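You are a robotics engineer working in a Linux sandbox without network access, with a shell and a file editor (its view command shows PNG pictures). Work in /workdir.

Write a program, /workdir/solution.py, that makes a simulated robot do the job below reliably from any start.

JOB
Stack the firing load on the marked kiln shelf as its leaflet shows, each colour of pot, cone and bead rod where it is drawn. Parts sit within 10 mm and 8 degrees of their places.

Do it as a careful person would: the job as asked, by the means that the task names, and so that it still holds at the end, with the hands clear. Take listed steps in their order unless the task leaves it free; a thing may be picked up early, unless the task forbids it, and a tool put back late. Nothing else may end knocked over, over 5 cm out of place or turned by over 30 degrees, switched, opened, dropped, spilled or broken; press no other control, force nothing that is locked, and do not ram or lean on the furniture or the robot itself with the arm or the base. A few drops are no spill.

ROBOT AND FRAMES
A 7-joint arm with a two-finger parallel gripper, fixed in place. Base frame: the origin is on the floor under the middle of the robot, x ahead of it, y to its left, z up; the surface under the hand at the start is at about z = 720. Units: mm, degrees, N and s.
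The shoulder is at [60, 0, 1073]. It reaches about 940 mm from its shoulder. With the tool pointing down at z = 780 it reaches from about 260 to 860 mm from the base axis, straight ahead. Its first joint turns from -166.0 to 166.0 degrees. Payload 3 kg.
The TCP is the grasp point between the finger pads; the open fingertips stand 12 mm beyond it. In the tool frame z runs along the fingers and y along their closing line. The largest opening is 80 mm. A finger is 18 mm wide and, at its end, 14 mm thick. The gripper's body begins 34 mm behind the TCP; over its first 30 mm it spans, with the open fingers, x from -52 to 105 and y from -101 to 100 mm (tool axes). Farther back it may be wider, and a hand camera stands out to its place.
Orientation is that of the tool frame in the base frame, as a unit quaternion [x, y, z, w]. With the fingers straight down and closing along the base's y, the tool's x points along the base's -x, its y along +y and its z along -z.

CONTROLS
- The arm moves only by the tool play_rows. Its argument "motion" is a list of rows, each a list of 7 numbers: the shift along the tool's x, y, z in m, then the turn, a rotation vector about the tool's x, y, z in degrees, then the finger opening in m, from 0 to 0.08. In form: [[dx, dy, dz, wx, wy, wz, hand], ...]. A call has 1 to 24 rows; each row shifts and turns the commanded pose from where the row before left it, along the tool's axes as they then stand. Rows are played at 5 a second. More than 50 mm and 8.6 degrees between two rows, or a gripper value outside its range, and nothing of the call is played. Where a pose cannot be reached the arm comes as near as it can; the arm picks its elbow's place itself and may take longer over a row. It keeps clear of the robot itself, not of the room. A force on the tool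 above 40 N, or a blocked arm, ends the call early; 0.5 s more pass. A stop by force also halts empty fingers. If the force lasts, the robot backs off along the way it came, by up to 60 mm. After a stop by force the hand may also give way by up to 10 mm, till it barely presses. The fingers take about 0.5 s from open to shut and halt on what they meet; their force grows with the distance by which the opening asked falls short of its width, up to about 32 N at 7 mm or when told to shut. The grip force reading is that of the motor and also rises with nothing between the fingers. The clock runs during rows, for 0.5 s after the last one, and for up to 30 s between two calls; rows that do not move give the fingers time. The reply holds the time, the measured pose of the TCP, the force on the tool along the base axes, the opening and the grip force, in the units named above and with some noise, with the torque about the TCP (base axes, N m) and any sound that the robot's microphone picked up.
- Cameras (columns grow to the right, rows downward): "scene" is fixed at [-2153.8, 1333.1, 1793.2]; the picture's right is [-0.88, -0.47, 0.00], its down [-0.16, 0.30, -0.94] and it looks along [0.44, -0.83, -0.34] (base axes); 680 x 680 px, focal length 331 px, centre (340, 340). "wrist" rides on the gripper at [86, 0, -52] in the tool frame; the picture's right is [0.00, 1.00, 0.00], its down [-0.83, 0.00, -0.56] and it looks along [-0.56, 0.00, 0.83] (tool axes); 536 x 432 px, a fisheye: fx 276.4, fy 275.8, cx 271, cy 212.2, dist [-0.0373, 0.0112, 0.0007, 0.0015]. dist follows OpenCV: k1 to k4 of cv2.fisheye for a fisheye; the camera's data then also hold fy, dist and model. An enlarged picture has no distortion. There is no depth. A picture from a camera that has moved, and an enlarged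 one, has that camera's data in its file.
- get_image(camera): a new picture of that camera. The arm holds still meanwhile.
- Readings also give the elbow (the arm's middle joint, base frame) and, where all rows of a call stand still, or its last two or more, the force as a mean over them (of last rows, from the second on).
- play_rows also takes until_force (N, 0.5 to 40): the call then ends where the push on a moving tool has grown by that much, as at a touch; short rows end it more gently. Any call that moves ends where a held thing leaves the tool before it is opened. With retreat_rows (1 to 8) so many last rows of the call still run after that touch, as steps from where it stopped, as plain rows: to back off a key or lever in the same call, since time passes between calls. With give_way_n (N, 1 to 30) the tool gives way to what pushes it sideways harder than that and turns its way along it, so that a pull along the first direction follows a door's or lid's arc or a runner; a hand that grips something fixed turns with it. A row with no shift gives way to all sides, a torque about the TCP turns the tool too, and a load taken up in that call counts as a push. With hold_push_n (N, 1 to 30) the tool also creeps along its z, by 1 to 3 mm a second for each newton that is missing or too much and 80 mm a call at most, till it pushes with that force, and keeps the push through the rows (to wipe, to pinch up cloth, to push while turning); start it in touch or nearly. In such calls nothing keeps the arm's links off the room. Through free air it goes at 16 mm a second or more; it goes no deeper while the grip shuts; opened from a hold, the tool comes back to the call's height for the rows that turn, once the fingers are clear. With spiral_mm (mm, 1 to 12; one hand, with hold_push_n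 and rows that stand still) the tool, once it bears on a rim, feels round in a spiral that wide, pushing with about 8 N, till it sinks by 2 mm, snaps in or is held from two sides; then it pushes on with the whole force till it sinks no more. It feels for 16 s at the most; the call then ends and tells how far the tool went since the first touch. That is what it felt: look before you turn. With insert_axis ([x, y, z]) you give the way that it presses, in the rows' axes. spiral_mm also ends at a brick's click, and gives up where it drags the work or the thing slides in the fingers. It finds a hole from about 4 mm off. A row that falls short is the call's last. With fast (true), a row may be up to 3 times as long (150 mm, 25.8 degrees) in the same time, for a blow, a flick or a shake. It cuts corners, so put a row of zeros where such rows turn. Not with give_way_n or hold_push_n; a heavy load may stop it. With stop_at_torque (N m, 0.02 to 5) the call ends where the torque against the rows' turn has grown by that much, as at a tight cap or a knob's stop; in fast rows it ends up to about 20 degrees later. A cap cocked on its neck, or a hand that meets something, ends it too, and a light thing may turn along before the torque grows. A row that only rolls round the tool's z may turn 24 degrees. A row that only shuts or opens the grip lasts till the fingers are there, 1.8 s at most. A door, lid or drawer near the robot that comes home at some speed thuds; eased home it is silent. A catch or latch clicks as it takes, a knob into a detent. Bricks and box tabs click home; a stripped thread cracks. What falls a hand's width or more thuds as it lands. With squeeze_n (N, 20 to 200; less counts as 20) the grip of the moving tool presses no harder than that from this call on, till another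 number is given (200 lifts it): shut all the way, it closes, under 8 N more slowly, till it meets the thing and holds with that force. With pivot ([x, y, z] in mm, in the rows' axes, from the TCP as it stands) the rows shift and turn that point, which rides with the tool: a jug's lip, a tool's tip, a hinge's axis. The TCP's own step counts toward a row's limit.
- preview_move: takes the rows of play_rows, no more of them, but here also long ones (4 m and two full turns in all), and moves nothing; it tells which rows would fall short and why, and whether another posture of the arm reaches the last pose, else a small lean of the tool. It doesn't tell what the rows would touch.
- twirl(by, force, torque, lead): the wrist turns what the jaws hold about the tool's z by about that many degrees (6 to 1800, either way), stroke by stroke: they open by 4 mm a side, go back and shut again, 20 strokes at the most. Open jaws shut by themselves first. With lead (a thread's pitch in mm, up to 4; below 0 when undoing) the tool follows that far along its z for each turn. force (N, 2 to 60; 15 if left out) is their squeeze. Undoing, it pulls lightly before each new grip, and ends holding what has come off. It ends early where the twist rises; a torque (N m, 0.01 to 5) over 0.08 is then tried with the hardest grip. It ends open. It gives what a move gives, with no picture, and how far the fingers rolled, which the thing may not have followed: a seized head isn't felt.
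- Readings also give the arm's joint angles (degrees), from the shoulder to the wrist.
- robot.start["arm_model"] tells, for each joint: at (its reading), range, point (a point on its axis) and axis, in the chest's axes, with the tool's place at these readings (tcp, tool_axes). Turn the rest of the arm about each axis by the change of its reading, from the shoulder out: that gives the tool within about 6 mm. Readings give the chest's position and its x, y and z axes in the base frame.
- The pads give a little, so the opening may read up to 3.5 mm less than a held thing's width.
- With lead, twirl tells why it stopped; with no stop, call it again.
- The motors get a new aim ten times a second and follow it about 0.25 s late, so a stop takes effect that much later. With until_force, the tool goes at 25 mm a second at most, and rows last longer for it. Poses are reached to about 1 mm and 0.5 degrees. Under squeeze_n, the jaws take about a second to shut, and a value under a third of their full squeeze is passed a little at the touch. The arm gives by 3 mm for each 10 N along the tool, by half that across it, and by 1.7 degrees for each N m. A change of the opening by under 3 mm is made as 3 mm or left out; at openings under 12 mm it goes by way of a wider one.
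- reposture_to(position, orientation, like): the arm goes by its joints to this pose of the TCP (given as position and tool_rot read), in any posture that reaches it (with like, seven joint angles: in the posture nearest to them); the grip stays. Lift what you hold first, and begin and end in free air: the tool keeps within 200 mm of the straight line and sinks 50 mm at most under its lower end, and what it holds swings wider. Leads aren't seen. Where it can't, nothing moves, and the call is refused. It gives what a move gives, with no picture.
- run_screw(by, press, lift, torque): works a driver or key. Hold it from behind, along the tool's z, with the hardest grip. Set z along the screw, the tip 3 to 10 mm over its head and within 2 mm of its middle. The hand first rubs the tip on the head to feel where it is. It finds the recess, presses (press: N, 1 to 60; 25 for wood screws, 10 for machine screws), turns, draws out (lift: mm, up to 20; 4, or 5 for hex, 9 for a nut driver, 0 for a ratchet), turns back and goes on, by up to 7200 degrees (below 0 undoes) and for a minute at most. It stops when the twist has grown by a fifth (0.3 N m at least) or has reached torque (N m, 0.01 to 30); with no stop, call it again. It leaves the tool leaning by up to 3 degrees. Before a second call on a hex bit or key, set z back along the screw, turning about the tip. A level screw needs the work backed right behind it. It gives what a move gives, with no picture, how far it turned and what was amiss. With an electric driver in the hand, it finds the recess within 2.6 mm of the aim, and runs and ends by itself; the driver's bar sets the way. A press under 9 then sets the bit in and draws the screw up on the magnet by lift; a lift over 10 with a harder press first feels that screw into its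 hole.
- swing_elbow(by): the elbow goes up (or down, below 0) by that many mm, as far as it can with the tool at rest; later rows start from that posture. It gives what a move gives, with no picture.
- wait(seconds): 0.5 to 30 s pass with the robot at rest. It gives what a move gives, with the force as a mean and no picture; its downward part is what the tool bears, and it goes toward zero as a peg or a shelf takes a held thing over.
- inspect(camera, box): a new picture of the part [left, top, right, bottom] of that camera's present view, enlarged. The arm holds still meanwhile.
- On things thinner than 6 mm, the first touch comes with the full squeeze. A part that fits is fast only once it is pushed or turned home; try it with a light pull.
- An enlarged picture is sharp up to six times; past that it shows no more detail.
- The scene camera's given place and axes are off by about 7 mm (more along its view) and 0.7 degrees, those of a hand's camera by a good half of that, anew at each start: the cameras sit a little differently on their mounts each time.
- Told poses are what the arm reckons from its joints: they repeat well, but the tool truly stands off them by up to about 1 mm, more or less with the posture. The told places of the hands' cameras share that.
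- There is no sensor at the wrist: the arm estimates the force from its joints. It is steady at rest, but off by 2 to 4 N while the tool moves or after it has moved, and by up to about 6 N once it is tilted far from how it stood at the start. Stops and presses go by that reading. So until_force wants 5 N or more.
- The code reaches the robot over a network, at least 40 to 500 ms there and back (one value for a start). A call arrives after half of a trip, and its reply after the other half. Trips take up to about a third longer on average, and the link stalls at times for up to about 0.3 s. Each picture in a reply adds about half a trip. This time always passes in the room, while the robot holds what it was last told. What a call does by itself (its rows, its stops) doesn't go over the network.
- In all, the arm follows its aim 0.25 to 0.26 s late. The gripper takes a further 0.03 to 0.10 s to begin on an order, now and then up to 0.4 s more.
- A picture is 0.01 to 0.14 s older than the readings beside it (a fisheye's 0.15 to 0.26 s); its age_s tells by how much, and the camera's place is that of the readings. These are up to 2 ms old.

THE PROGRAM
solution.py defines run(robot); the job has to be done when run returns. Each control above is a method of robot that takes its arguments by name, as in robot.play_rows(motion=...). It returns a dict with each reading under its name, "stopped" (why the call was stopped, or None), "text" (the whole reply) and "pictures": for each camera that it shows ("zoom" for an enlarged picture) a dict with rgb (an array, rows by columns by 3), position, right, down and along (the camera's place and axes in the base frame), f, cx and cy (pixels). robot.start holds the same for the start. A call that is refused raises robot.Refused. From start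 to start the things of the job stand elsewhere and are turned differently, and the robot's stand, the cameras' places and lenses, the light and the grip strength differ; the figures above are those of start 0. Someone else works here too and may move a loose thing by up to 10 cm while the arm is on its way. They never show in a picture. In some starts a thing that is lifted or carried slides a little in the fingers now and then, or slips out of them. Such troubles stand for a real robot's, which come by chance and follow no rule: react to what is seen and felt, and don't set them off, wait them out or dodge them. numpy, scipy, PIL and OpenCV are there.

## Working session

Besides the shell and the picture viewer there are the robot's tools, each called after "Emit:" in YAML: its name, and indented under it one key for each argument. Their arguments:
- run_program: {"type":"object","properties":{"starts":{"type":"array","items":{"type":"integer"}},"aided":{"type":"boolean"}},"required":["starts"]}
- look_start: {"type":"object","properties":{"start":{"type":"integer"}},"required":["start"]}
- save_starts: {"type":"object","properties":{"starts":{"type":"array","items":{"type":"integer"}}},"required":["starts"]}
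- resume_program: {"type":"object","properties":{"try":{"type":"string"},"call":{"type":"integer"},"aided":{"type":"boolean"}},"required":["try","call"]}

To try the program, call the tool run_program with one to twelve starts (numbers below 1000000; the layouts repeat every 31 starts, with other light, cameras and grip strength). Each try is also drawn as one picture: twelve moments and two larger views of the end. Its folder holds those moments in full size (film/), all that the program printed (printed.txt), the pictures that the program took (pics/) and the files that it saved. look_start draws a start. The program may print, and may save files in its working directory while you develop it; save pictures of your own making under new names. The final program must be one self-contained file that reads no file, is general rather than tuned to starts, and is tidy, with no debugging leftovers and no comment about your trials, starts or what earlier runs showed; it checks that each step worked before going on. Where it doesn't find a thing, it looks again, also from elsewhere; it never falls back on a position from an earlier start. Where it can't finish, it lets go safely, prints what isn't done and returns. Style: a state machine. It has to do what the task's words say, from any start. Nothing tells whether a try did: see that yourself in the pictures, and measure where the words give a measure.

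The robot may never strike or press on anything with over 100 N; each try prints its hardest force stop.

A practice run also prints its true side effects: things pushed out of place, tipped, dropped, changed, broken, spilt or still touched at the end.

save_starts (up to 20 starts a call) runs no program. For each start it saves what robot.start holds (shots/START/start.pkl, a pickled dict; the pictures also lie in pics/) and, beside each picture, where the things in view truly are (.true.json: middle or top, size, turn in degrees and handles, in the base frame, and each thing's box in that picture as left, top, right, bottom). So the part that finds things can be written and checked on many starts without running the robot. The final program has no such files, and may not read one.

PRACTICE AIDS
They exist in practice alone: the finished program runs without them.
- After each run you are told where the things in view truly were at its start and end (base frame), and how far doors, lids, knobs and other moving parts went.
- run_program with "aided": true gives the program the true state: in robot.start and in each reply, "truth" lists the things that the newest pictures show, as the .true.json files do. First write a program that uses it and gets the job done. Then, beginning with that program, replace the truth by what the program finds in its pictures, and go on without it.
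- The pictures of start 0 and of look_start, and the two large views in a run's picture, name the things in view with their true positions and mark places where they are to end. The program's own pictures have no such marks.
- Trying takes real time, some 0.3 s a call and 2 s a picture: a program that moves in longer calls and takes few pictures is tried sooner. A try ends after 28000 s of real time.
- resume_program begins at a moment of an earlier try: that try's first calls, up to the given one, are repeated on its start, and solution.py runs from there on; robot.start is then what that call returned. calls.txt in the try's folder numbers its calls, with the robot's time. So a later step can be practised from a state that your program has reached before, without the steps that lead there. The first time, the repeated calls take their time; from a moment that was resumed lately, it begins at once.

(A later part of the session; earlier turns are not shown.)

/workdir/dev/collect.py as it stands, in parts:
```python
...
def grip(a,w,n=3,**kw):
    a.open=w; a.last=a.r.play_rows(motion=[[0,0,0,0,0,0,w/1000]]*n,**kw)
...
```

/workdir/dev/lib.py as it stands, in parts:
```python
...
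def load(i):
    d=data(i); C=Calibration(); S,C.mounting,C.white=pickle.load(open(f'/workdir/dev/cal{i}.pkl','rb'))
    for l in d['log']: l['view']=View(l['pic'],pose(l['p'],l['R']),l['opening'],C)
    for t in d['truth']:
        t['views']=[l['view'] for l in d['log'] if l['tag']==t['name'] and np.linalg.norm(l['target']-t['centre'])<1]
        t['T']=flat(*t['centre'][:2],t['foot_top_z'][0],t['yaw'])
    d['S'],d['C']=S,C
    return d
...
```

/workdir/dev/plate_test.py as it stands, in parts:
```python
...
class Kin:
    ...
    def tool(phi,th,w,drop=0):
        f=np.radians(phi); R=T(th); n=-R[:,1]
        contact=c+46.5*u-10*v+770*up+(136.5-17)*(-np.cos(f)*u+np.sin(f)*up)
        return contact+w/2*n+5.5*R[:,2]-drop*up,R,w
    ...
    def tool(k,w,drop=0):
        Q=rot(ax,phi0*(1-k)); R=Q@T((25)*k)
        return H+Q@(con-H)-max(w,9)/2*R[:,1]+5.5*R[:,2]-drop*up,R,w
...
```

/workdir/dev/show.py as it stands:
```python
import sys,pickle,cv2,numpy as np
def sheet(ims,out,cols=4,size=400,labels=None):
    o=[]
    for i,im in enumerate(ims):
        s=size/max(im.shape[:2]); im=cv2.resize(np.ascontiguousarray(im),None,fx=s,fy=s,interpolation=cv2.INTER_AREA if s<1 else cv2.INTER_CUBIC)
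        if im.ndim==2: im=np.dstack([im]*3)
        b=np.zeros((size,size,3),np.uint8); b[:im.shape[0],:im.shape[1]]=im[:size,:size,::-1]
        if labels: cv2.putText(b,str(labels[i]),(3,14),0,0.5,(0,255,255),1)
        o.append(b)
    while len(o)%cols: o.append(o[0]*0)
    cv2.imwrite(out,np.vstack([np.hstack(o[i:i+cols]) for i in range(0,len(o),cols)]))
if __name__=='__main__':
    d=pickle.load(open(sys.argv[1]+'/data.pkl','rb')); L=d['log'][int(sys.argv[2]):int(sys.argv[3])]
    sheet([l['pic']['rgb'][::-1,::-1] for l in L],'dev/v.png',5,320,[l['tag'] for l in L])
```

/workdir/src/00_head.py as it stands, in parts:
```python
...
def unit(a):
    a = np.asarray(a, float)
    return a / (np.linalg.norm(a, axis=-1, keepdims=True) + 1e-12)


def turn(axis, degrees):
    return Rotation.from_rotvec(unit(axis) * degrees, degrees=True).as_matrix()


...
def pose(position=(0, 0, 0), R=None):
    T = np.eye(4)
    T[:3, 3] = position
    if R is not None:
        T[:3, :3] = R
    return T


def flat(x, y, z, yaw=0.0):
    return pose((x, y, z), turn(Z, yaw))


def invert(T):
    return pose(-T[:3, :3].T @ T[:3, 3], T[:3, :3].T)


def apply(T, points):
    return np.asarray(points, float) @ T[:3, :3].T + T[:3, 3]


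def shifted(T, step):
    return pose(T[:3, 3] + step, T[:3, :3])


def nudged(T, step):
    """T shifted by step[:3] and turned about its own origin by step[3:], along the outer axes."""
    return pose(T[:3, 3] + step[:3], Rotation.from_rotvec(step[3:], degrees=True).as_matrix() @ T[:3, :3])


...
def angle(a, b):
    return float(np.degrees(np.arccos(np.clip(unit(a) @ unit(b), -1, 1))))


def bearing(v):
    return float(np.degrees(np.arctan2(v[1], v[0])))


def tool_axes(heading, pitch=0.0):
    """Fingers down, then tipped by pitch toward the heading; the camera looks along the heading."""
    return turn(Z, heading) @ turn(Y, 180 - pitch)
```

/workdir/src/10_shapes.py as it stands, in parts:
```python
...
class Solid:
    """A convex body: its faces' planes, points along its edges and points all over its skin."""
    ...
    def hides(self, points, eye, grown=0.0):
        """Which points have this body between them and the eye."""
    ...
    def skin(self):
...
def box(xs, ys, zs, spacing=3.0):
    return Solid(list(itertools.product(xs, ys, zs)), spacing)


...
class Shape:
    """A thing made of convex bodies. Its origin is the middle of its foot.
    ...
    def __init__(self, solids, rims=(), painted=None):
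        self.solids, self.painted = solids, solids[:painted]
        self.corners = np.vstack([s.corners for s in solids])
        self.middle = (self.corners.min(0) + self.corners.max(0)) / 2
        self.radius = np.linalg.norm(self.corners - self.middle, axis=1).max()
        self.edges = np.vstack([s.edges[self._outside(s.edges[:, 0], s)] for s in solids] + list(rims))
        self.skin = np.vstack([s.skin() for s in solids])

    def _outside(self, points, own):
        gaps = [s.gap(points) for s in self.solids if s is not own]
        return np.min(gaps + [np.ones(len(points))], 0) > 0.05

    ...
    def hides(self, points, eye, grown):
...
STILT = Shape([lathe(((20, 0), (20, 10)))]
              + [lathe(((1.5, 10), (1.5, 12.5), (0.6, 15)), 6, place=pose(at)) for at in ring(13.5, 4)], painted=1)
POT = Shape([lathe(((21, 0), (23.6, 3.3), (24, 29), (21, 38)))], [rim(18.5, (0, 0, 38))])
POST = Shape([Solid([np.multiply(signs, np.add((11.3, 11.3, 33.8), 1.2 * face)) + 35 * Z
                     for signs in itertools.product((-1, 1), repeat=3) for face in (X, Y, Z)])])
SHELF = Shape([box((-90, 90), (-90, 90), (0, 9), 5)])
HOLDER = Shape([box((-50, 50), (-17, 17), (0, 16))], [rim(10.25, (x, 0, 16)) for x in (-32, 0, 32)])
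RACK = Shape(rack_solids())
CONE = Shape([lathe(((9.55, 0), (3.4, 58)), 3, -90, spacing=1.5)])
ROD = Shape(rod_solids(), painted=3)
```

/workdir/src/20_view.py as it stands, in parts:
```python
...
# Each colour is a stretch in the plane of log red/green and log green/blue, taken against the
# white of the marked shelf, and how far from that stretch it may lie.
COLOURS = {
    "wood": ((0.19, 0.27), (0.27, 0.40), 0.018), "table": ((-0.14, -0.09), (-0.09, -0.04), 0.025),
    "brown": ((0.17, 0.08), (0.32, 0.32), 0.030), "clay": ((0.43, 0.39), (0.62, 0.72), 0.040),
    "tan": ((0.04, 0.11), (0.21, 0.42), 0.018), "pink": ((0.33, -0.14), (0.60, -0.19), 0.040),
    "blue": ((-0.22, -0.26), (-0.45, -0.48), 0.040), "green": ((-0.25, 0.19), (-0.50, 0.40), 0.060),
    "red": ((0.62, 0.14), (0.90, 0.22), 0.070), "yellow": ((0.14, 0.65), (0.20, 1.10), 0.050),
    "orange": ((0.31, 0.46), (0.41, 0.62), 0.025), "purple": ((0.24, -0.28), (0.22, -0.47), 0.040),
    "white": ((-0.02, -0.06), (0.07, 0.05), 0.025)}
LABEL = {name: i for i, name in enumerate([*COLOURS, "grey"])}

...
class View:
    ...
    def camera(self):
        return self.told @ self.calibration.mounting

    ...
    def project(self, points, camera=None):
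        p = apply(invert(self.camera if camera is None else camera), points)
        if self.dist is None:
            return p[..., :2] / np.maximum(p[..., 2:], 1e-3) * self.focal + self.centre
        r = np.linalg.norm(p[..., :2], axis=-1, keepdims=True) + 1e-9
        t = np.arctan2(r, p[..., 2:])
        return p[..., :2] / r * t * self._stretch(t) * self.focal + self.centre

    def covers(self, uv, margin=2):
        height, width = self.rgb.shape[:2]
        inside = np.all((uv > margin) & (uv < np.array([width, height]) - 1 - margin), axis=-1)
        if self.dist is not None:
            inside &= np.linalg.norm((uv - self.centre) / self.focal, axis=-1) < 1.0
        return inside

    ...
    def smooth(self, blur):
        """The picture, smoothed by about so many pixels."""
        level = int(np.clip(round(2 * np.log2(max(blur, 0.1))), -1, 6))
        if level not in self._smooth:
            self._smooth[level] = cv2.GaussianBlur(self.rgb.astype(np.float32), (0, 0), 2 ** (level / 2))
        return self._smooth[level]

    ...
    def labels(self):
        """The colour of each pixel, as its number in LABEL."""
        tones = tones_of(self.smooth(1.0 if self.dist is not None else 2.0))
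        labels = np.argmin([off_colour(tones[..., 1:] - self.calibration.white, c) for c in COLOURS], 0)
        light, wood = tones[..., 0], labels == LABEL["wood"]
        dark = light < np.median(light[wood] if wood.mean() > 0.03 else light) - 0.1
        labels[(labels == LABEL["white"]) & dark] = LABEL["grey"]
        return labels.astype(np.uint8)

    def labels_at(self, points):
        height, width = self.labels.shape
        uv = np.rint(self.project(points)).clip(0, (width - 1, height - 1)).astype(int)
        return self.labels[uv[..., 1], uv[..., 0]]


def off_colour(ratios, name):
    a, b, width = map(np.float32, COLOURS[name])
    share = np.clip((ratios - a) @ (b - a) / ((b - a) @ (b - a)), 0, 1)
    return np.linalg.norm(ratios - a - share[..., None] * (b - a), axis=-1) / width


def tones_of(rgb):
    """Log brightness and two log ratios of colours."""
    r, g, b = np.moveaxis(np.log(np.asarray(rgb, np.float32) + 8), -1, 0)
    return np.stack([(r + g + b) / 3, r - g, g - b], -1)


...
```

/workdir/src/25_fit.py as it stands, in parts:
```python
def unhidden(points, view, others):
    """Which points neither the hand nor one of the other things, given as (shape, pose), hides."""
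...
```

View /workdir/dev/v.png

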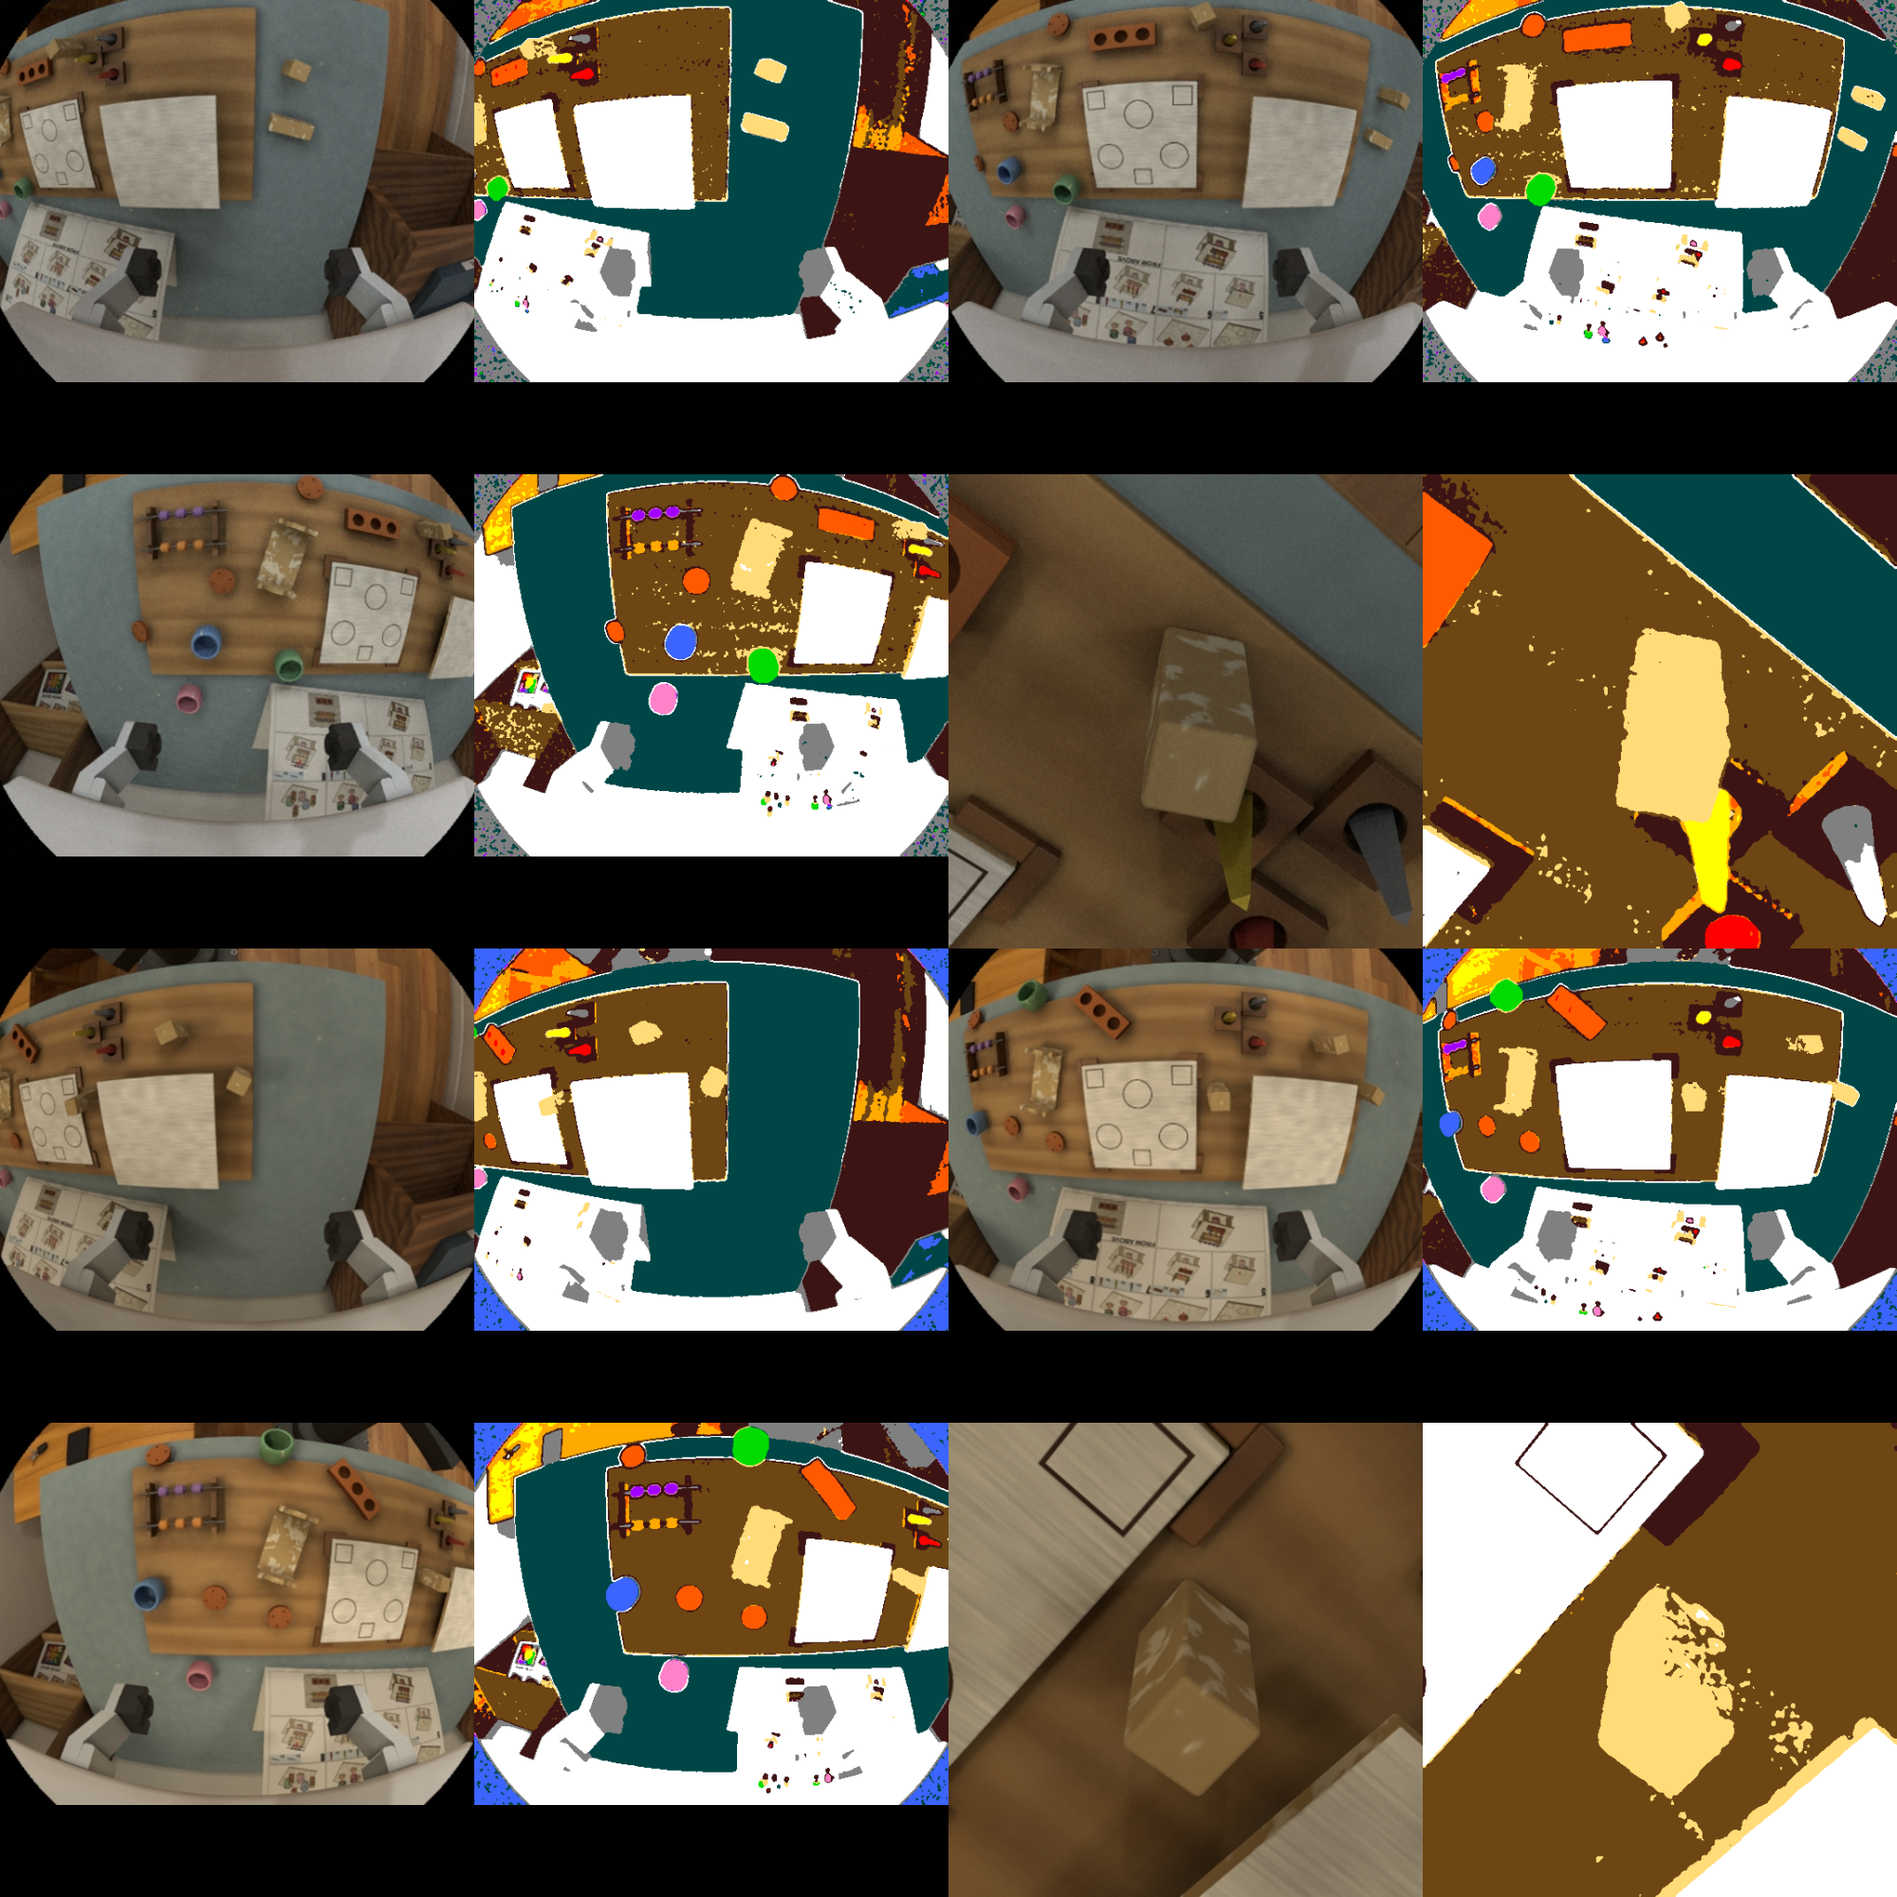

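```bash
cd /workdir; python3 - <<'E'
s=open('src/20_view.py').read()
s=s.replace('''    "white": ((-0.02, -0.06), (0.07, 0.05), 0.025)}
LABEL = {name: i for i, name in enumerate([*COLOURS, "grey"])}''','''    "grey": ((-0.02, -0.06), (0.07, 0.05), 0.025)}
LABEL = {name: i for i, name in enumerate(COLOURS)}''')
a=s.index('        tones = tones_of(self.smooth(1.0 if'); b=s.index('    def labels_at')
s=s[:a]+'''        ratios = tones_of(self.smooth(2.0 if self.dist is None else 1.0))[..., 1:] - self.calibration.white
        return np.argmin([off_colour(ratios, name) for name in COLOURS], 0).astype(np.uint8)

'''+s[b:]
open('src/20_view.py','w').write(s)
E
cat > src/15_kinds.py <<'E'
# ---------------------------------------------------------------------------------- kinds of parts

def spins(count, axis=Z, about=(0, 0, 0)):
    return [pose(about, turn(axis, 360 * k / count)) @ pose(-np.array(about)) for k in range(count)]


class Grip:
    """A way to hold a part: the tool's pose in the part's frame, and the width between the pads."""

    def __init__(self, tool, width, cost):
        self.tool, self.width, self.cost = tool, width, cost


def grips_at(spot, headings, width, pitches, bite, cost=0.0):
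    """Grips across a spot of a part, with the fingertips reaching so far beyond it."""
    grips = []
    for heading, pitch in itertools.product(headings, pitches):
        R = tool_axes(heading, pitch)
        grips.append(Grip(pose(spot + (bite - 12) * R[:, 2], R), width, cost))
    return grips


class Kind:
    """What all parts of one kind share.

    rests: the ways it may lie, each as its turn, the height at which to look for it and how high
    its foot stands over the ground; the first so many (usual) are looked for first.
    alike: the turns that leave it looking the same. guesses: yaws to try that a plan view can't tell."""

    def __init__(self, name, shape, rests, usual, alike, grips, guesses=(0,)):
        self.name, self.shape, self.rests, self.usual = name, shape, rests, usual
        self.alike, self.grips, self.guesses = alike, grips, guesses


UPRIGHT, ON_SIDE, OVERTURNED = np.eye(3), turn(X, 90), turn(X, 180)
ALL_ROUND, SQUARE_ON, ENDWAYS = range(0, 360, 15), range(0, 360, 90), (0, 180)
LEANS, STEEP_LEANS = (0, -12, 12, -24, 24, -36, 36), (0, -15, 15, -30, 30, -45, 45, -60, 60, -90, 90, -120, 120, 180)

KINDS = {kind.name: kind for kind in (
    Kind("shelf", SHELF, [(UPRIGHT, 9, 40), (UPRIGHT, 9, 0)], 1, spins(4), []),
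    Kind("rack", RACK, [(UPRIGHT, 7, 0), (ON_SIDE, 50, 0), (OVERTURNED, 38, 0)], 1, spins(2),
         grips_at((0, 0, 6), ENDWAYS, 56, (0, -12, 12), 4)
         + [grip for x in (-48.5, 48.5) for grip in grips_at((x, 0, 30), (90, 270), 7, STEEP_LEANS, 10, 25)]),
    Kind("holder", HOLDER, [(UPRIGHT, 13, 0), (ON_SIDE, 28, 0), (OVERTURNED, 13, 0)], 1, spins(2),
         [grip for x in (0, -20, 20) for grip in grips_at((x, 0, 9), ENDWAYS, 34, STEEP_LEANS, 6, abs(x))]),
    Kind("pot", POT, [(UPRIGHT, 28, 0), (ON_SIDE, 26, 0), (OVERTURNED, 28, 0)], 1, spins(24),
         grips_at((0, 0, 21), ALL_ROUND, 47.5, STEEP_LEANS, 10)),
    Kind("post", POST, [(UPRIGHT, 58, 0), (ON_SIDE, 20, 0)], 2,
         [a @ b for a in spins(4) for b in spins(2, X, (0, 0, 35))],
         [Grip(flip @ grip.tool, 25, 0) for grip in grips_at((0, 0, 57), SQUARE_ON, 25, STEEP_LEANS[:-3], 8)
          for flip in spins(2, X, (0, 0, 35))], (0, 30, 60)),
    Kind("stilt", STILT, [(UPRIGHT, 8, 0), (OVERTURNED, 12, 0)], 1, spins(4),
         grips_at((0, 0, 5), ALL_ROUND, 40, (0,), 3) + grips_at((0, 0, 6), ALL_ROUND, 40, LEANS[1:5], 1.5, 5),
         (0, 15, 30, 45, 60, 75)),
    Kind("cone", CONE, [(UPRIGHT, 35, 0), (turn(X, -93), 5, 0)], 1, spins(3),
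         grips_at((0, -1.3, 42), ENDWAYS, 8.8, LEANS, 8), (0, 30, 60, 90)),
    Kind("rod", ROD, [(UPRIGHT, 8, 13), (UPRIGHT, 8, 0)], 1,
         [a @ b for a in spins(2) for b in spins(24, X, (0, 0, 7.5))],
         [Grip(roll @ grip.tool, 14.6, 0) for grip in grips_at((0, 0, 7.5), ENDWAYS, 14.6, LEANS[:5], 5)
          for roll in spins(24, X, (0, 0, 7.5))]))}


class Thing:
    """A loose part that has been found."""

    def __init__(self, kind, colour, T):
        self.kind, self.colour, self.pose = kind, colour, T

    @property
    def middle(self):
        return apply(self.pose, self.kind.shape.middle)


E
cat > src/40_bench.py <<'E'
# ---------------------------------------------------------------------------------- the bench

# The board carries the marked shelf, the sockets carry the cones and so on: each of these fittings
# is given in the frame of the thing by which it is found.
BOARD = Shape([box((-400, 400), (-210, 120), (-19, -9), 8), box((-101, 101), (-101, 101), (-9, 0), 5)])
SOCKET = Shape([box((-19, 19), (-19, 19), (0, 10))])
RAILS = Shape([box(xs, (-53, 53), (-40, 0), 5) for xs in ((-47, -31), (31, 47))])
ROD_REST = Shape([box(xs, (-18, 18), (-13, 12)) for xs in ((-53, -45), (45, 53))])
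LEAFLET = Shape([Solid([(x, y, z) for x in (-212, 212) for y, z in ((0, 0), (152, 266), (200, 0))], 10)])
FITTINGS = {"cone": SOCKET, "shelf": RAILS, "rod": ROD_REST}
TABLE, BOARD_TOP = -19.0, -9.0
CELL = 2.5


class Bench:
    """What is known to stand on the bench. Its frame is that of the marked shelf's top."""

    def __init__(self, frame):
        self.frame = frame
        self.things = []
        self.fixed = [(BOARD, frame)]

    def bodies(self, without=()):
        """Everything as (shape, pose)."""
        return self.fixed + [(t.kind.shape, t.pose) for t in self.things if t not in without]

    def screens(self, without=()):
        """What may hide a thing from the camera."""
        return [body for body in self.bodies(without) if body[0] not in (BOARD, SOCKET, ROD_REST)]

    def ground(self, points, shelves=True):
        """The height of the table, the board or the shelf at the points."""
        height = np.full(points.shape[:-1], self.frame[2, 3] + TABLE)
        slabs = [(solid, self.frame) for solid in BOARD.solids]
        slabs += [(SHELF.solids[0], t.pose) for t in self.things if shelves and t.kind.shape is SHELF]
        for solid, T in slabs:
            local = apply(invert(T), points)[..., :2]
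            over = np.all((local > solid.corners.min(0)[:2]) & (local < solid.corners.max(0)[:2]), -1)
            height[over] = np.maximum(height[over], T[2, 3] + solid.corners[:, 2].max())
        return height

    def settled(self, shape, T, raised=0.0):
        """The pose let down till the shape touches the ground."""
        points = apply(T, shape.skin)
        return shifted(T, Z * ((self.ground(points) - points[:, 2]).max() + raised))

    def leaning(self, shape, T):
        """The poses that a thing may have here: level, or tipped over an edge."""
        points = apply(T, shape.skin)
        ground = self.ground(points)
        if np.ptp(ground) < 1:
            return [T]
        uphill = unit(((ground - ground.mean()) @ points) * (1, 1, 0))
        middle = T @ pose(shape.middle)
        tipped = nudged(middle, np.r_[0, 0, 0, 20 * np.cross(uphill, Z)]) @ pose(-shape.middle)
        return [T, self.settled(shape, tipped), shifted(T, -Z * np.ptp(ground))]


def likeness(kind, colour, T, views, others):
    """How well a colour fills a thing's outline in the views and ends there, up to 1."""
    shape = kind.shape
    core = np.vstack([0.7 * s.corners + 0.3 * s.corners.mean(0) for s in shape.painted] + [shape.core])
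    halo = shape.skin[::3] + 6 * unit(shape.skin[::3] - shape.middle)
    inside, outside = [], []
    for view in views:
        eye = apply(invert(T), view.eye)
        beside = halo[~shape.hides(halo + 300 * unit(halo - eye), eye, 2.5)]
        for points, tally in ((apply(T, core), inside), (apply(T, beside), outside)):
            tally.extend(view.labels_at(points[unhidden(points, view, others)]) == LABEL[colour])
    return float(np.mean(inside) - 0.5 * np.mean(outside or [0])) if len(inside) > 10 else 0.0


def best_fit(kind, colour, starts, views, others, **how):
    """The best of the fits from several starts, as its merit (up to 1) and its pose."""
    fits = sorted((fit(kind.shape, T, views, others, **how) for T in starts), key=lambda f: -f[1])[:3]
    return max(((support * likeness(kind, colour, T, views, others), T) for T, support in fits), key=lambda f: f[0])


def plan_view(bench, views, colour, height):
    """A map of the bench that tells how surely a colour is met at that height over the ground."""
    us, vs = np.meshgrid(np.arange(-570, 570, CELL), np.arange(-270, 270, CELL))
    points = apply(bench.frame, np.stack([us, vs, 0 * us], -1))
    points[..., 2] = bench.ground(points) + height
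    doubt = np.full(len(LABEL), 0.5)
    doubt[[LABEL["wood"], LABEL["table"], LABEL[colour]]] = 1.5, 1.5, 0
    votes, against = np.zeros((2,) + us.shape, np.float32)
    for view in views:
        uv, sight = view.project(points), unit(points - view.eye)
        weight = view.covers(uv) * (sight @ view.tool[:3, 0] > -0.72) * np.clip(-3 * sight[..., 2] - 1.5, 0, 1)
        labels = view.labels_at(points)
        votes += weight * (labels == LABEL[colour])
        against += weight * doubt[labels]
    return points, votes / (votes + against + 0.2)


@functools.cache
def stencils(kind, rest):
    """A part's cross-section at each yaw, with a border that counts against it."""
    R, height, _ = kind.rests[rest]
    corners = kind.shape.corners @ R.T
    foot = pose(-(R @ kind.shape.middle) * (1, 1, 0) - Z * corners[:, 2].min(), R)
    reach = np.arange(-int(kind.shape.radius / CELL) - 4, int(kind.shape.radius / CELL) + 5) * CELL
    grid = np.stack([*np.meshgrid(reach, reach), np.full((len(reach),) * 2, height - 0.5)], -1)
    found = {}
    for yaw in range(0, 360, 6 if kind.shape.radius > 45 else 15):
        T = flat(0, 0, 0, yaw) @ foot
        gap = np.min([solid.gap(apply(invert(T), grid)) for solid in kind.shape.painted], 0)
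        body = np.float32(gap < 0.4)
        border = cv2.dilate(body, np.ones((7, 7))) - cv2.dilate(body, np.ones((3, 3)))
        found.setdefault(body.tobytes(), (T, body / body.sum() - 0.6 * border / border.sum()))
    return list(found.values())


def candidates(bench, views, kind, colour, rest, count):
    """The poses, in one way of lying, at which the plan view shows something like this part."""
    _, height, raised = kind.rests[rest]
    points, sure = plan_view(bench, views, colour, height + raised)
    shapes = stencils(kind, rest)
    scores = np.array([cv2.filter2D(sure, -1, stencil, borderType=cv2.BORDER_CONSTANT) for _, stencil in shapes])
    best, found = scores.max(0), []
    while len(found) < count and best.max() > 0.15:
        row, column = np.unravel_index(best.argmax(), best.shape)
        T = pose(points[row, column], bench.frame[:3, :3]) @ shapes[scores[:, row, column].argmax()][0]
        found.append(bench.settled(kind.shape, T, raised))
        cv2.circle(best, (int(column), int(row)), int(0.7 * kind.shape.radius / CELL), 0, -1)
    return found


def overlaps(thing, other):
    core = apply(invert(other.pose) @ thing.pose, thing.kind.shape.core)
    return np.mean(other.kind.shape.hull.gap(core) < 0) > 0.25


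def detect(bench, views, kind, colour, count, rests):
    """Add up to so many parts of a kind and colour, as the views show them, to the bench."""
    found = []
    for rest in rests:
        for T in candidates(bench, views, kind, colour, rest, count + 2):
            near = sorted(views, key=lambda view: np.linalg.norm(view.eye - T[:3, 3]))[:4]
            starts = [T] if kind.rests[rest][2] else bench.leaning(kind.shape, T)
            if kind.shape is not STILT:
                starts = [start @ flat(0, 0, 0, yaw) for start in starts for yaw in kind.guesses[:1 if rest else 9]]
            found.append(best_fit(kind, colour, starts, near, bench.screens(), spread=(6, 6, 3, 5, 5, 12)))
    for merit, T in sorted(found, key=lambda f: -f[0]):
        thing = Thing(kind, colour, T)
        if count and merit > 0.3 and not any(overlaps(thing, other) for other in bench.things):
            bench.things.append(thing)
            count -= 1
    return found


E
python3 - <<'E'
s=open('/workdir/src/10_shapes.py').read()
s=s.replace('''        self.skin = np.vstack([s.skin() for s in solids])
''','''        self.skin = np.vstack([s.skin() for s in solids])
        core = np.vstack([0.7 * s.skin() + 0.3 * s.corners.mean(0) for s in self.painted])
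        self.core = core[::1 + len(core) // 150]
        self.hull = Solid(self.corners, 50)
''')
open('/workdir/src/10_shapes.py','w').write(s)
s=open('/workdir/src/40_bench.py').read()
s=s.replace('''    core = np.vstack([0.7 * s.corners + 0.3 * s.corners.mean(0) for s in shape.painted] + [shape.core])
''','').replace('(apply(T, core), inside)','(apply(T, shape.core), inside)')
open('/workdir/src/40_bench.py','w').write(s)
E
cd dev; cat > t_det.py <<'E'
from lib import *
WANT=[('shelf','grey',1),('rack','tan',1),('holder','clay',1),('pot','green',1),('pot','blue',1),('pot','pink',1),('post','tan',3),('stilt','clay',3),('cone','red',1),('cone','yellow',1),('cone','grey',1),('rod','purple',1),('rod','orange',1)]
for i in map(int,sys.argv[1:]):
    d=load(i); b=Bench(d['S']); sv=[l['view'] for l in d['log'] if l['tag']=='survey']; t0=time.time(); o=[]
    for k,c,n in WANT:
        K=KINDS[k]; n0=len(b.things); f=detect(b,sv,K,c,n,range(K.usual))
        ms=sorted([round(m,2) for m,_ in f],reverse=True)[:n+1]; es=[]
        for th in b.things[n0:]:
            ts=[t for t in d['truth'] if t['name'].endswith(k) and 'marked' not in t['name']]
            if not ts: continue
            t=min(ts,key=lambda t:np.linalg.norm(th.middle-t['centre']))
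            e=np.linalg.norm(th.middle-t['centre']); tl=angle(th.pose[:3,2],Z); tl=min(tl,180-tl)
            if e>3 or (abs(tl-t['tilt'])>5 and k!='rod'): es.append((round(e),round(tl),t['tilt']))
        o.append(f"{k}{ms}{es or ''}"+('MISSING' if len(b.things)-n0<n else ''))
    print(i,round(time.time()-t0),' '.join(o).replace(', ',','),flush=True)
E
export OMP_NUM_THREADS=1; (python3 t_det.py 0 1 2 3 4 & python3 t_det.py 5 6 7 8 9; wait)
```

```text
0 10 shelf[0.79,0.35] rack[0.67,0.15] holder[0.82,0.36] pot[0.63,0.25] pot[0.68,0.66] pot[0.69,0.68] post[0.75,0.7,0.57,0.41] stilt[0.75,0.68,0.61,0.0] cone[0.64,0.23] cone[0.68,0.13][(4,1,0)] cone[0.44,0.05][(260,7,0)] rod[0.64,0.11] rod[0.57,0.18]
5 11 shelf[0.78,0.33] rack[0.67,0.19] holder[0.84,0.35] pot[0.71,0.7] pot[0.67,0.65] pot[0.66,0.65][(4,3,0)] post[0.55,0.54,0.52,0.49] stilt[0.74,0.69,0.63,0.0] cone[0.7,0.16] cone[0.65,0.21][(4,1,0)] cone[0.28,0.0]MISSING rod[0.6,0.1] rod[0.56,0.16]
1 11 shelf[0.8,0.3] rack[0.68,0.19] holder[0.8,0.32] pot[0.64,0.26][(3,2,0)] pot[0.65,0.64] pot[0.65,0.64] post[0.63,0.57,0.38,0.38] stilt[0.75,0.73,0.5,0.0][(2,18,32)] cone[0.64,0.33] cone[0.69,0.23] cone[0.21,0.0]MISSING rod[0.6,0.11][(50,0,0)] rod[0.57,0.24]
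6 11 shelf[0.79,0.31] rack[0.7,0.15] holder[0.83,0.34] pot[0.66,0.64][(3,18,20)] pot[0.66,0.65] pot[0.64,0.64] post[0.68,0.66,0.48,0.33] stilt[0.7,0.7,0.68,0.0] cone[0.67,0.26] cone[0.68,0.07] cone[0.0,0.0]MISSING rod[0.6,0.09] rod[0.56,0.13]
2 11 shelf[0.82,0.3] rack[0.73,0.16] holder[0.86,0.32] pot[0.67,0.24] pot[0.64,0.64] pot[0.7,0.69][(4,0,0)] post[0.67,0.62,0.57,0.54] stilt[0.72,0.7,0.64,0.33] cone[0.72,0.21][(4,2,0)] cone[0.68,0.12] cone[0.61,0.25][(4,1,0)] rod[0.62,0.08][(50,2,0)] rod[0.55,0.15]
7 11 shelf[0.77,0.33] rack[0.67,0.18] holder[0.82,0.36] pot[0.64,0.25][(3,1,0)] pot[0.68,0.67] pot[0.62,0.18][(5,2,0)] post[0.7,0.52,0.5,0.37] stilt[0.65,0.64,0.63,0.0] cone[0.68,0.23][(5,2,0)] cone[0.67,0.07] cone[0.59,0.07] rod[0.56,0.09][(50,1,0)] rod[0.54,0.11]
8 10 shelf[0.8,0.33] rack[0.65,0.2] holder[0.76,0.3] pot[0.65,0.18] pot[0.65,0.65] pot[0.7,0.22][(3,1,0)] post[0.64,0.62,0.47,0.44] stilt[0.69,0.68,0.65,0.0] cone[0.69,0.66][(4,3,0)] cone[0.7,0.1][(5,1,0)] cone[0.65,0.06] rod[0.63,0.1][(52,2,0)] rod[0.56,0.16]
3 12 shelf[0.78,0.34] rack[0.72,0.18] holder[0.84,0.35] pot[0.67,0.24] pot[0.69,0.6] pot[0.62,0.58] post[0.71,0.57,0.49,0.4] stilt[0.75,0.71,0.7,0.37] cone[0.61,0.21] cone[0.65,0.11] cone[0.31,0.25][(263,5,0)] rod[0.63,0.1][(52,1,0)] rod[0.59,0.14]
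9 11 shelf[0.81,0.35] rack[0.69,0.22] holder[0.89,0.39] pot[0.66,0.28] pot[0.68,0.27] pot[0.69,0.68][(4,2,0)] post[0.75,0.71,0.68,0.54] stilt[0.74,0.73,0.7,0.0] cone[0.68,0.13][(3,2,0)] cone[0.73,0.13] cone[0.0,0.0]MISSING rod[0.64,0.1] rod[0.64,0.16]
4 10 shelf[0.81,0.31] rack[0.74,0.19] holder[0.88,0.38] pot[0.67,0.21] pot[0.75,0.63] pot[0.61,0.57] post[0.83,0.65,0.62,0.43] stilt[0.77,0.75,0.74,0.0] cone[0.72,0.34] cone[0.74,0.19] cone[0.63,0.0][(3,1,0)] rod[0.64,0.1][(51,1,0)] rod[0.57,0.13]
```

```bash
cd /workdir; python3 - <<'E'
s=open('src/20_view.py').read()
s=s.replace('''LABEL = {name: i for i, name in enumerate(COLOURS)}''','''LABEL = {name: i for i, name in enumerate([*COLOURS, "white"])}''')
a=s.index('        ratios = tones_of(self.smooth(2.0 if'); b=s.index('    def labels_at')
s=s[:a]+'''        tones = tones_of(self.smooth(2.0 if self.dist is None else 1.0))
        labels = np.argmin([off_colour(tones[..., 1:] - self.calibration.white, name) for name in COLOURS], 0)
        light, wood = tones[..., 0], labels == LABEL["wood"]
        limit = np.percentile(light[wood], 70) + 0.1 if wood.mean() > 0.1 else np.percentile(light, 95) - 0.5
        labels[(labels == LABEL["grey"]) & (light > limit)] = LABEL["white"]
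        return labels.astype(np.uint8)

'''+s[b:]
s=s.replace("white of the marked shelf, and how far from that stretch it may lie.","white of the marked shelf, and how far from that stretch it may lie. Bright grey counts as white.")
open('src/20_view.py','w').write(s)
s=open('src/40_bench.py').read()
s+='''def measure(bench, thing, views):
    """Fit a thing to close views, trying the poses that a rough sighting leaves open."""
    kind, others = thing.kind, bench.screens([thing])
    starts = [thing.pose]
    if angle(thing.pose[:3, 2], Z) < 45 and kind.shape not in (SHELF, ROD, CONE):
        level = pose(thing.middle, turn(Z, bearing(thing.pose[:3, 0]))) @ pose(-kind.shape.middle)
        starts += bench.leaning(kind.shape, bench.settled(kind.shape, level))
    merit, T = best_fit(kind, thing.colour, starts, views, others, spread=(6, 6, 5, 10, 10, 10))
    starts = [T @ flat(0, 0, 0, yaw) for yaw in kind.guesses]
    return best_fit(kind, thing.colour, starts, views, others, spread=(3, 3, 3, 5, 5, 10), reach=3.0)


'''
open('src/40_bench.py','w').write(s)
E
cd dev; cat > t_det.py <<'E'
from lib import *
WANT=[('shelf','white',1),('rack','tan',1),('holder','clay',1),('pot','green',1),('pot','blue',1),('pot','pink',1),('post','tan',3),('stilt','clay',3),('cone','red',1),('cone','yellow',1),('cone','grey',1),('rod','purple',1),('rod','orange',1)]
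for i in map(int,sys.argv[1:]):
    d=load(i); b=Bench(d['S']); sv=[l['view'] for l in d['log'] if l['tag']=='survey']; t0=time.time(); o=[]
    for k,c,n in WANT:
        K=KINDS[k]; n0=len(b.things); f=detect(b,sv,K,c,n,range(K.usual))
        if c=='grey' or len(b.things)-n0<n: o.append(f'{c} {k} {sorted([round(m,2) for m,_ in f],reverse=True)}')
    for th in b.things:
        k=th.kind.name; ts=[t for t in d['truth'] if t['name'].endswith(k) and 'marked' not in t['name']]
        t=min(ts,key=lambda t:np.linalg.norm(th.middle-t['centre']),default=None)
        if not t or not t['views'] or np.linalg.norm(th.middle-t['centre'])>30: continue
        m,th.pose=measure(b,th,t['views'])
        e=np.linalg.norm(th.middle-t['centre']); tl=angle(th.pose[:3,2],Z); tl=min(tl,180-tl)
        per={'stilt':90,'post':90,'shelf':90,'cone':120,'pot':1e-3}.get(k,180); ey=(bearing(th.pose[:3,0])-t['yaw']+per/2)%per-per/2
        bad=e>(4 if k=='cone' else 2.5) or (abs(tl-t['tilt'])>2.5 and k!='rod') or (abs(ey)>3 and t['tilt']<5)
        o.append(f"{k[:4]}{m:.2f}"+(f'[{e:.1f},{tl:.0f}/{t["tilt"]},{ey:.0f}]' if bad else ''))
    print(i,round(time.time()-t0),' '.join(o).replace(', ',','),flush=True)
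E
export OMP_NUM_THREADS=1; (python3 t_det.py 0 1 2 3 4 & python3 t_det.py 5 6 7 8 9; wait)
```

```text
0 19 grey cone [0.67,0.18,0.08] shel0.96 rack0.72 hold0.95 pot0.79 pot0.80 pot0.76 post0.90 post0.92 post0.74 stil0.88 stil0.86 stil0.80 cone0.91 cone0.85[4.2,0/0,-0] cone0.92[4.0,0/0,1] rod0.81 rod0.75
5 21 grey cone [0.6,0.14,0.09] shel0.80 rack0.71 hold0.94 pot0.73 pot0.78 pot0.77 post0.90 post0.78 post0.80 stil0.84 stil0.87 stil0.86 cone0.90[4.0,0/0,-3] cone0.86[4.2,1/0,-7] cone0.90[4.7,0/0,-1] rod0.77 rod0.71
1 19 grey cone [0.63,0.15,0.07] shel0.95 rack0.75 pot0.79 pot0.78 pot0.76 post0.86 post0.91 post0.86 stil0.83 stil0.86 stil0.46[2.4,17/32,3] cone0.89 cone0.86 cone0.89[4.6,0/0,1] rod0.73
6 20 grey cone [0.66,0.04,0.02] shel0.96 rack0.75 hold0.86 pot0.79 pot0.78 pot0.78 post0.92 post0.79 post0.84 stil0.82 stil0.84 stil0.86 cone0.90 cone0.84[1.8,1/0,12] cone0.90 rod0.78 rod0.73
2 19 grey cone [0.65,0.05,0.0] shel0.81 rack0.78 hold0.96 pot0.79 pot0.77 pot0.78 post0.96 post0.89 post0.77 stil0.85 stil0.87 stil0.86 cone0.90[5.3,0/0,-1] cone0.89 cone0.89 rod0.74
7 19 grey cone [0.63,0.14,0.11] shel0.88 rack0.76 hold0.95 pot0.78 pot0.71 pot0.78 post0.92[2.8,0/0,0] post0.89[2.6,0/0,-0] post0.83 stil0.85 stil0.84 stil0.83 cone0.90[5.4,0/0,-1] cone0.84[1.1,0/0,-3] cone0.88[4.3,0/0,-1] rod0.69
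3 19 grey cone [0.6,0.08,0.0] shel0.94 rack0.82 hold0.95 pot0.80 pot0.78 pot0.79 post0.88 post0.81 post0.88 stil0.85 stil0.85 stil0.84 cone0.90[2.9,0/0,-5] cone0.87 cone0.88 rod0.73
8 18 grey cone [0.66,0.12,0.03] shel0.97 rack0.77 hold0.91 pot0.78 pot0.80 pot0.79 post0.94 post0.90 post0.87 stil0.86 stil0.87 stil0.88 cone0.85 cone0.89[4.1,0/0,-1] cone0.83 rod0.75
4 18 grey cone [0.64,0.08,0.03] shel0.97 rack0.81 hold0.90 pot0.80 pot0.69 pot0.80 post0.95 post0.86 post0.91 stil0.81 stil0.83 stil0.87 cone0.91 cone0.82 cone0.89 rod0.79
9 19 grey cone [0.65,0.23,0.09] shel0.99 rack0.80 hold0.91 pot0.79 pot0.79 pot0.79 post0.92 post0.96 post0.91 stil0.86 stil0.87 stil0.87 cone0.91[3.3,0/0,3] cone0.91 cone0.94[4.4,0/0,0] rod0.78 rod0.74
```

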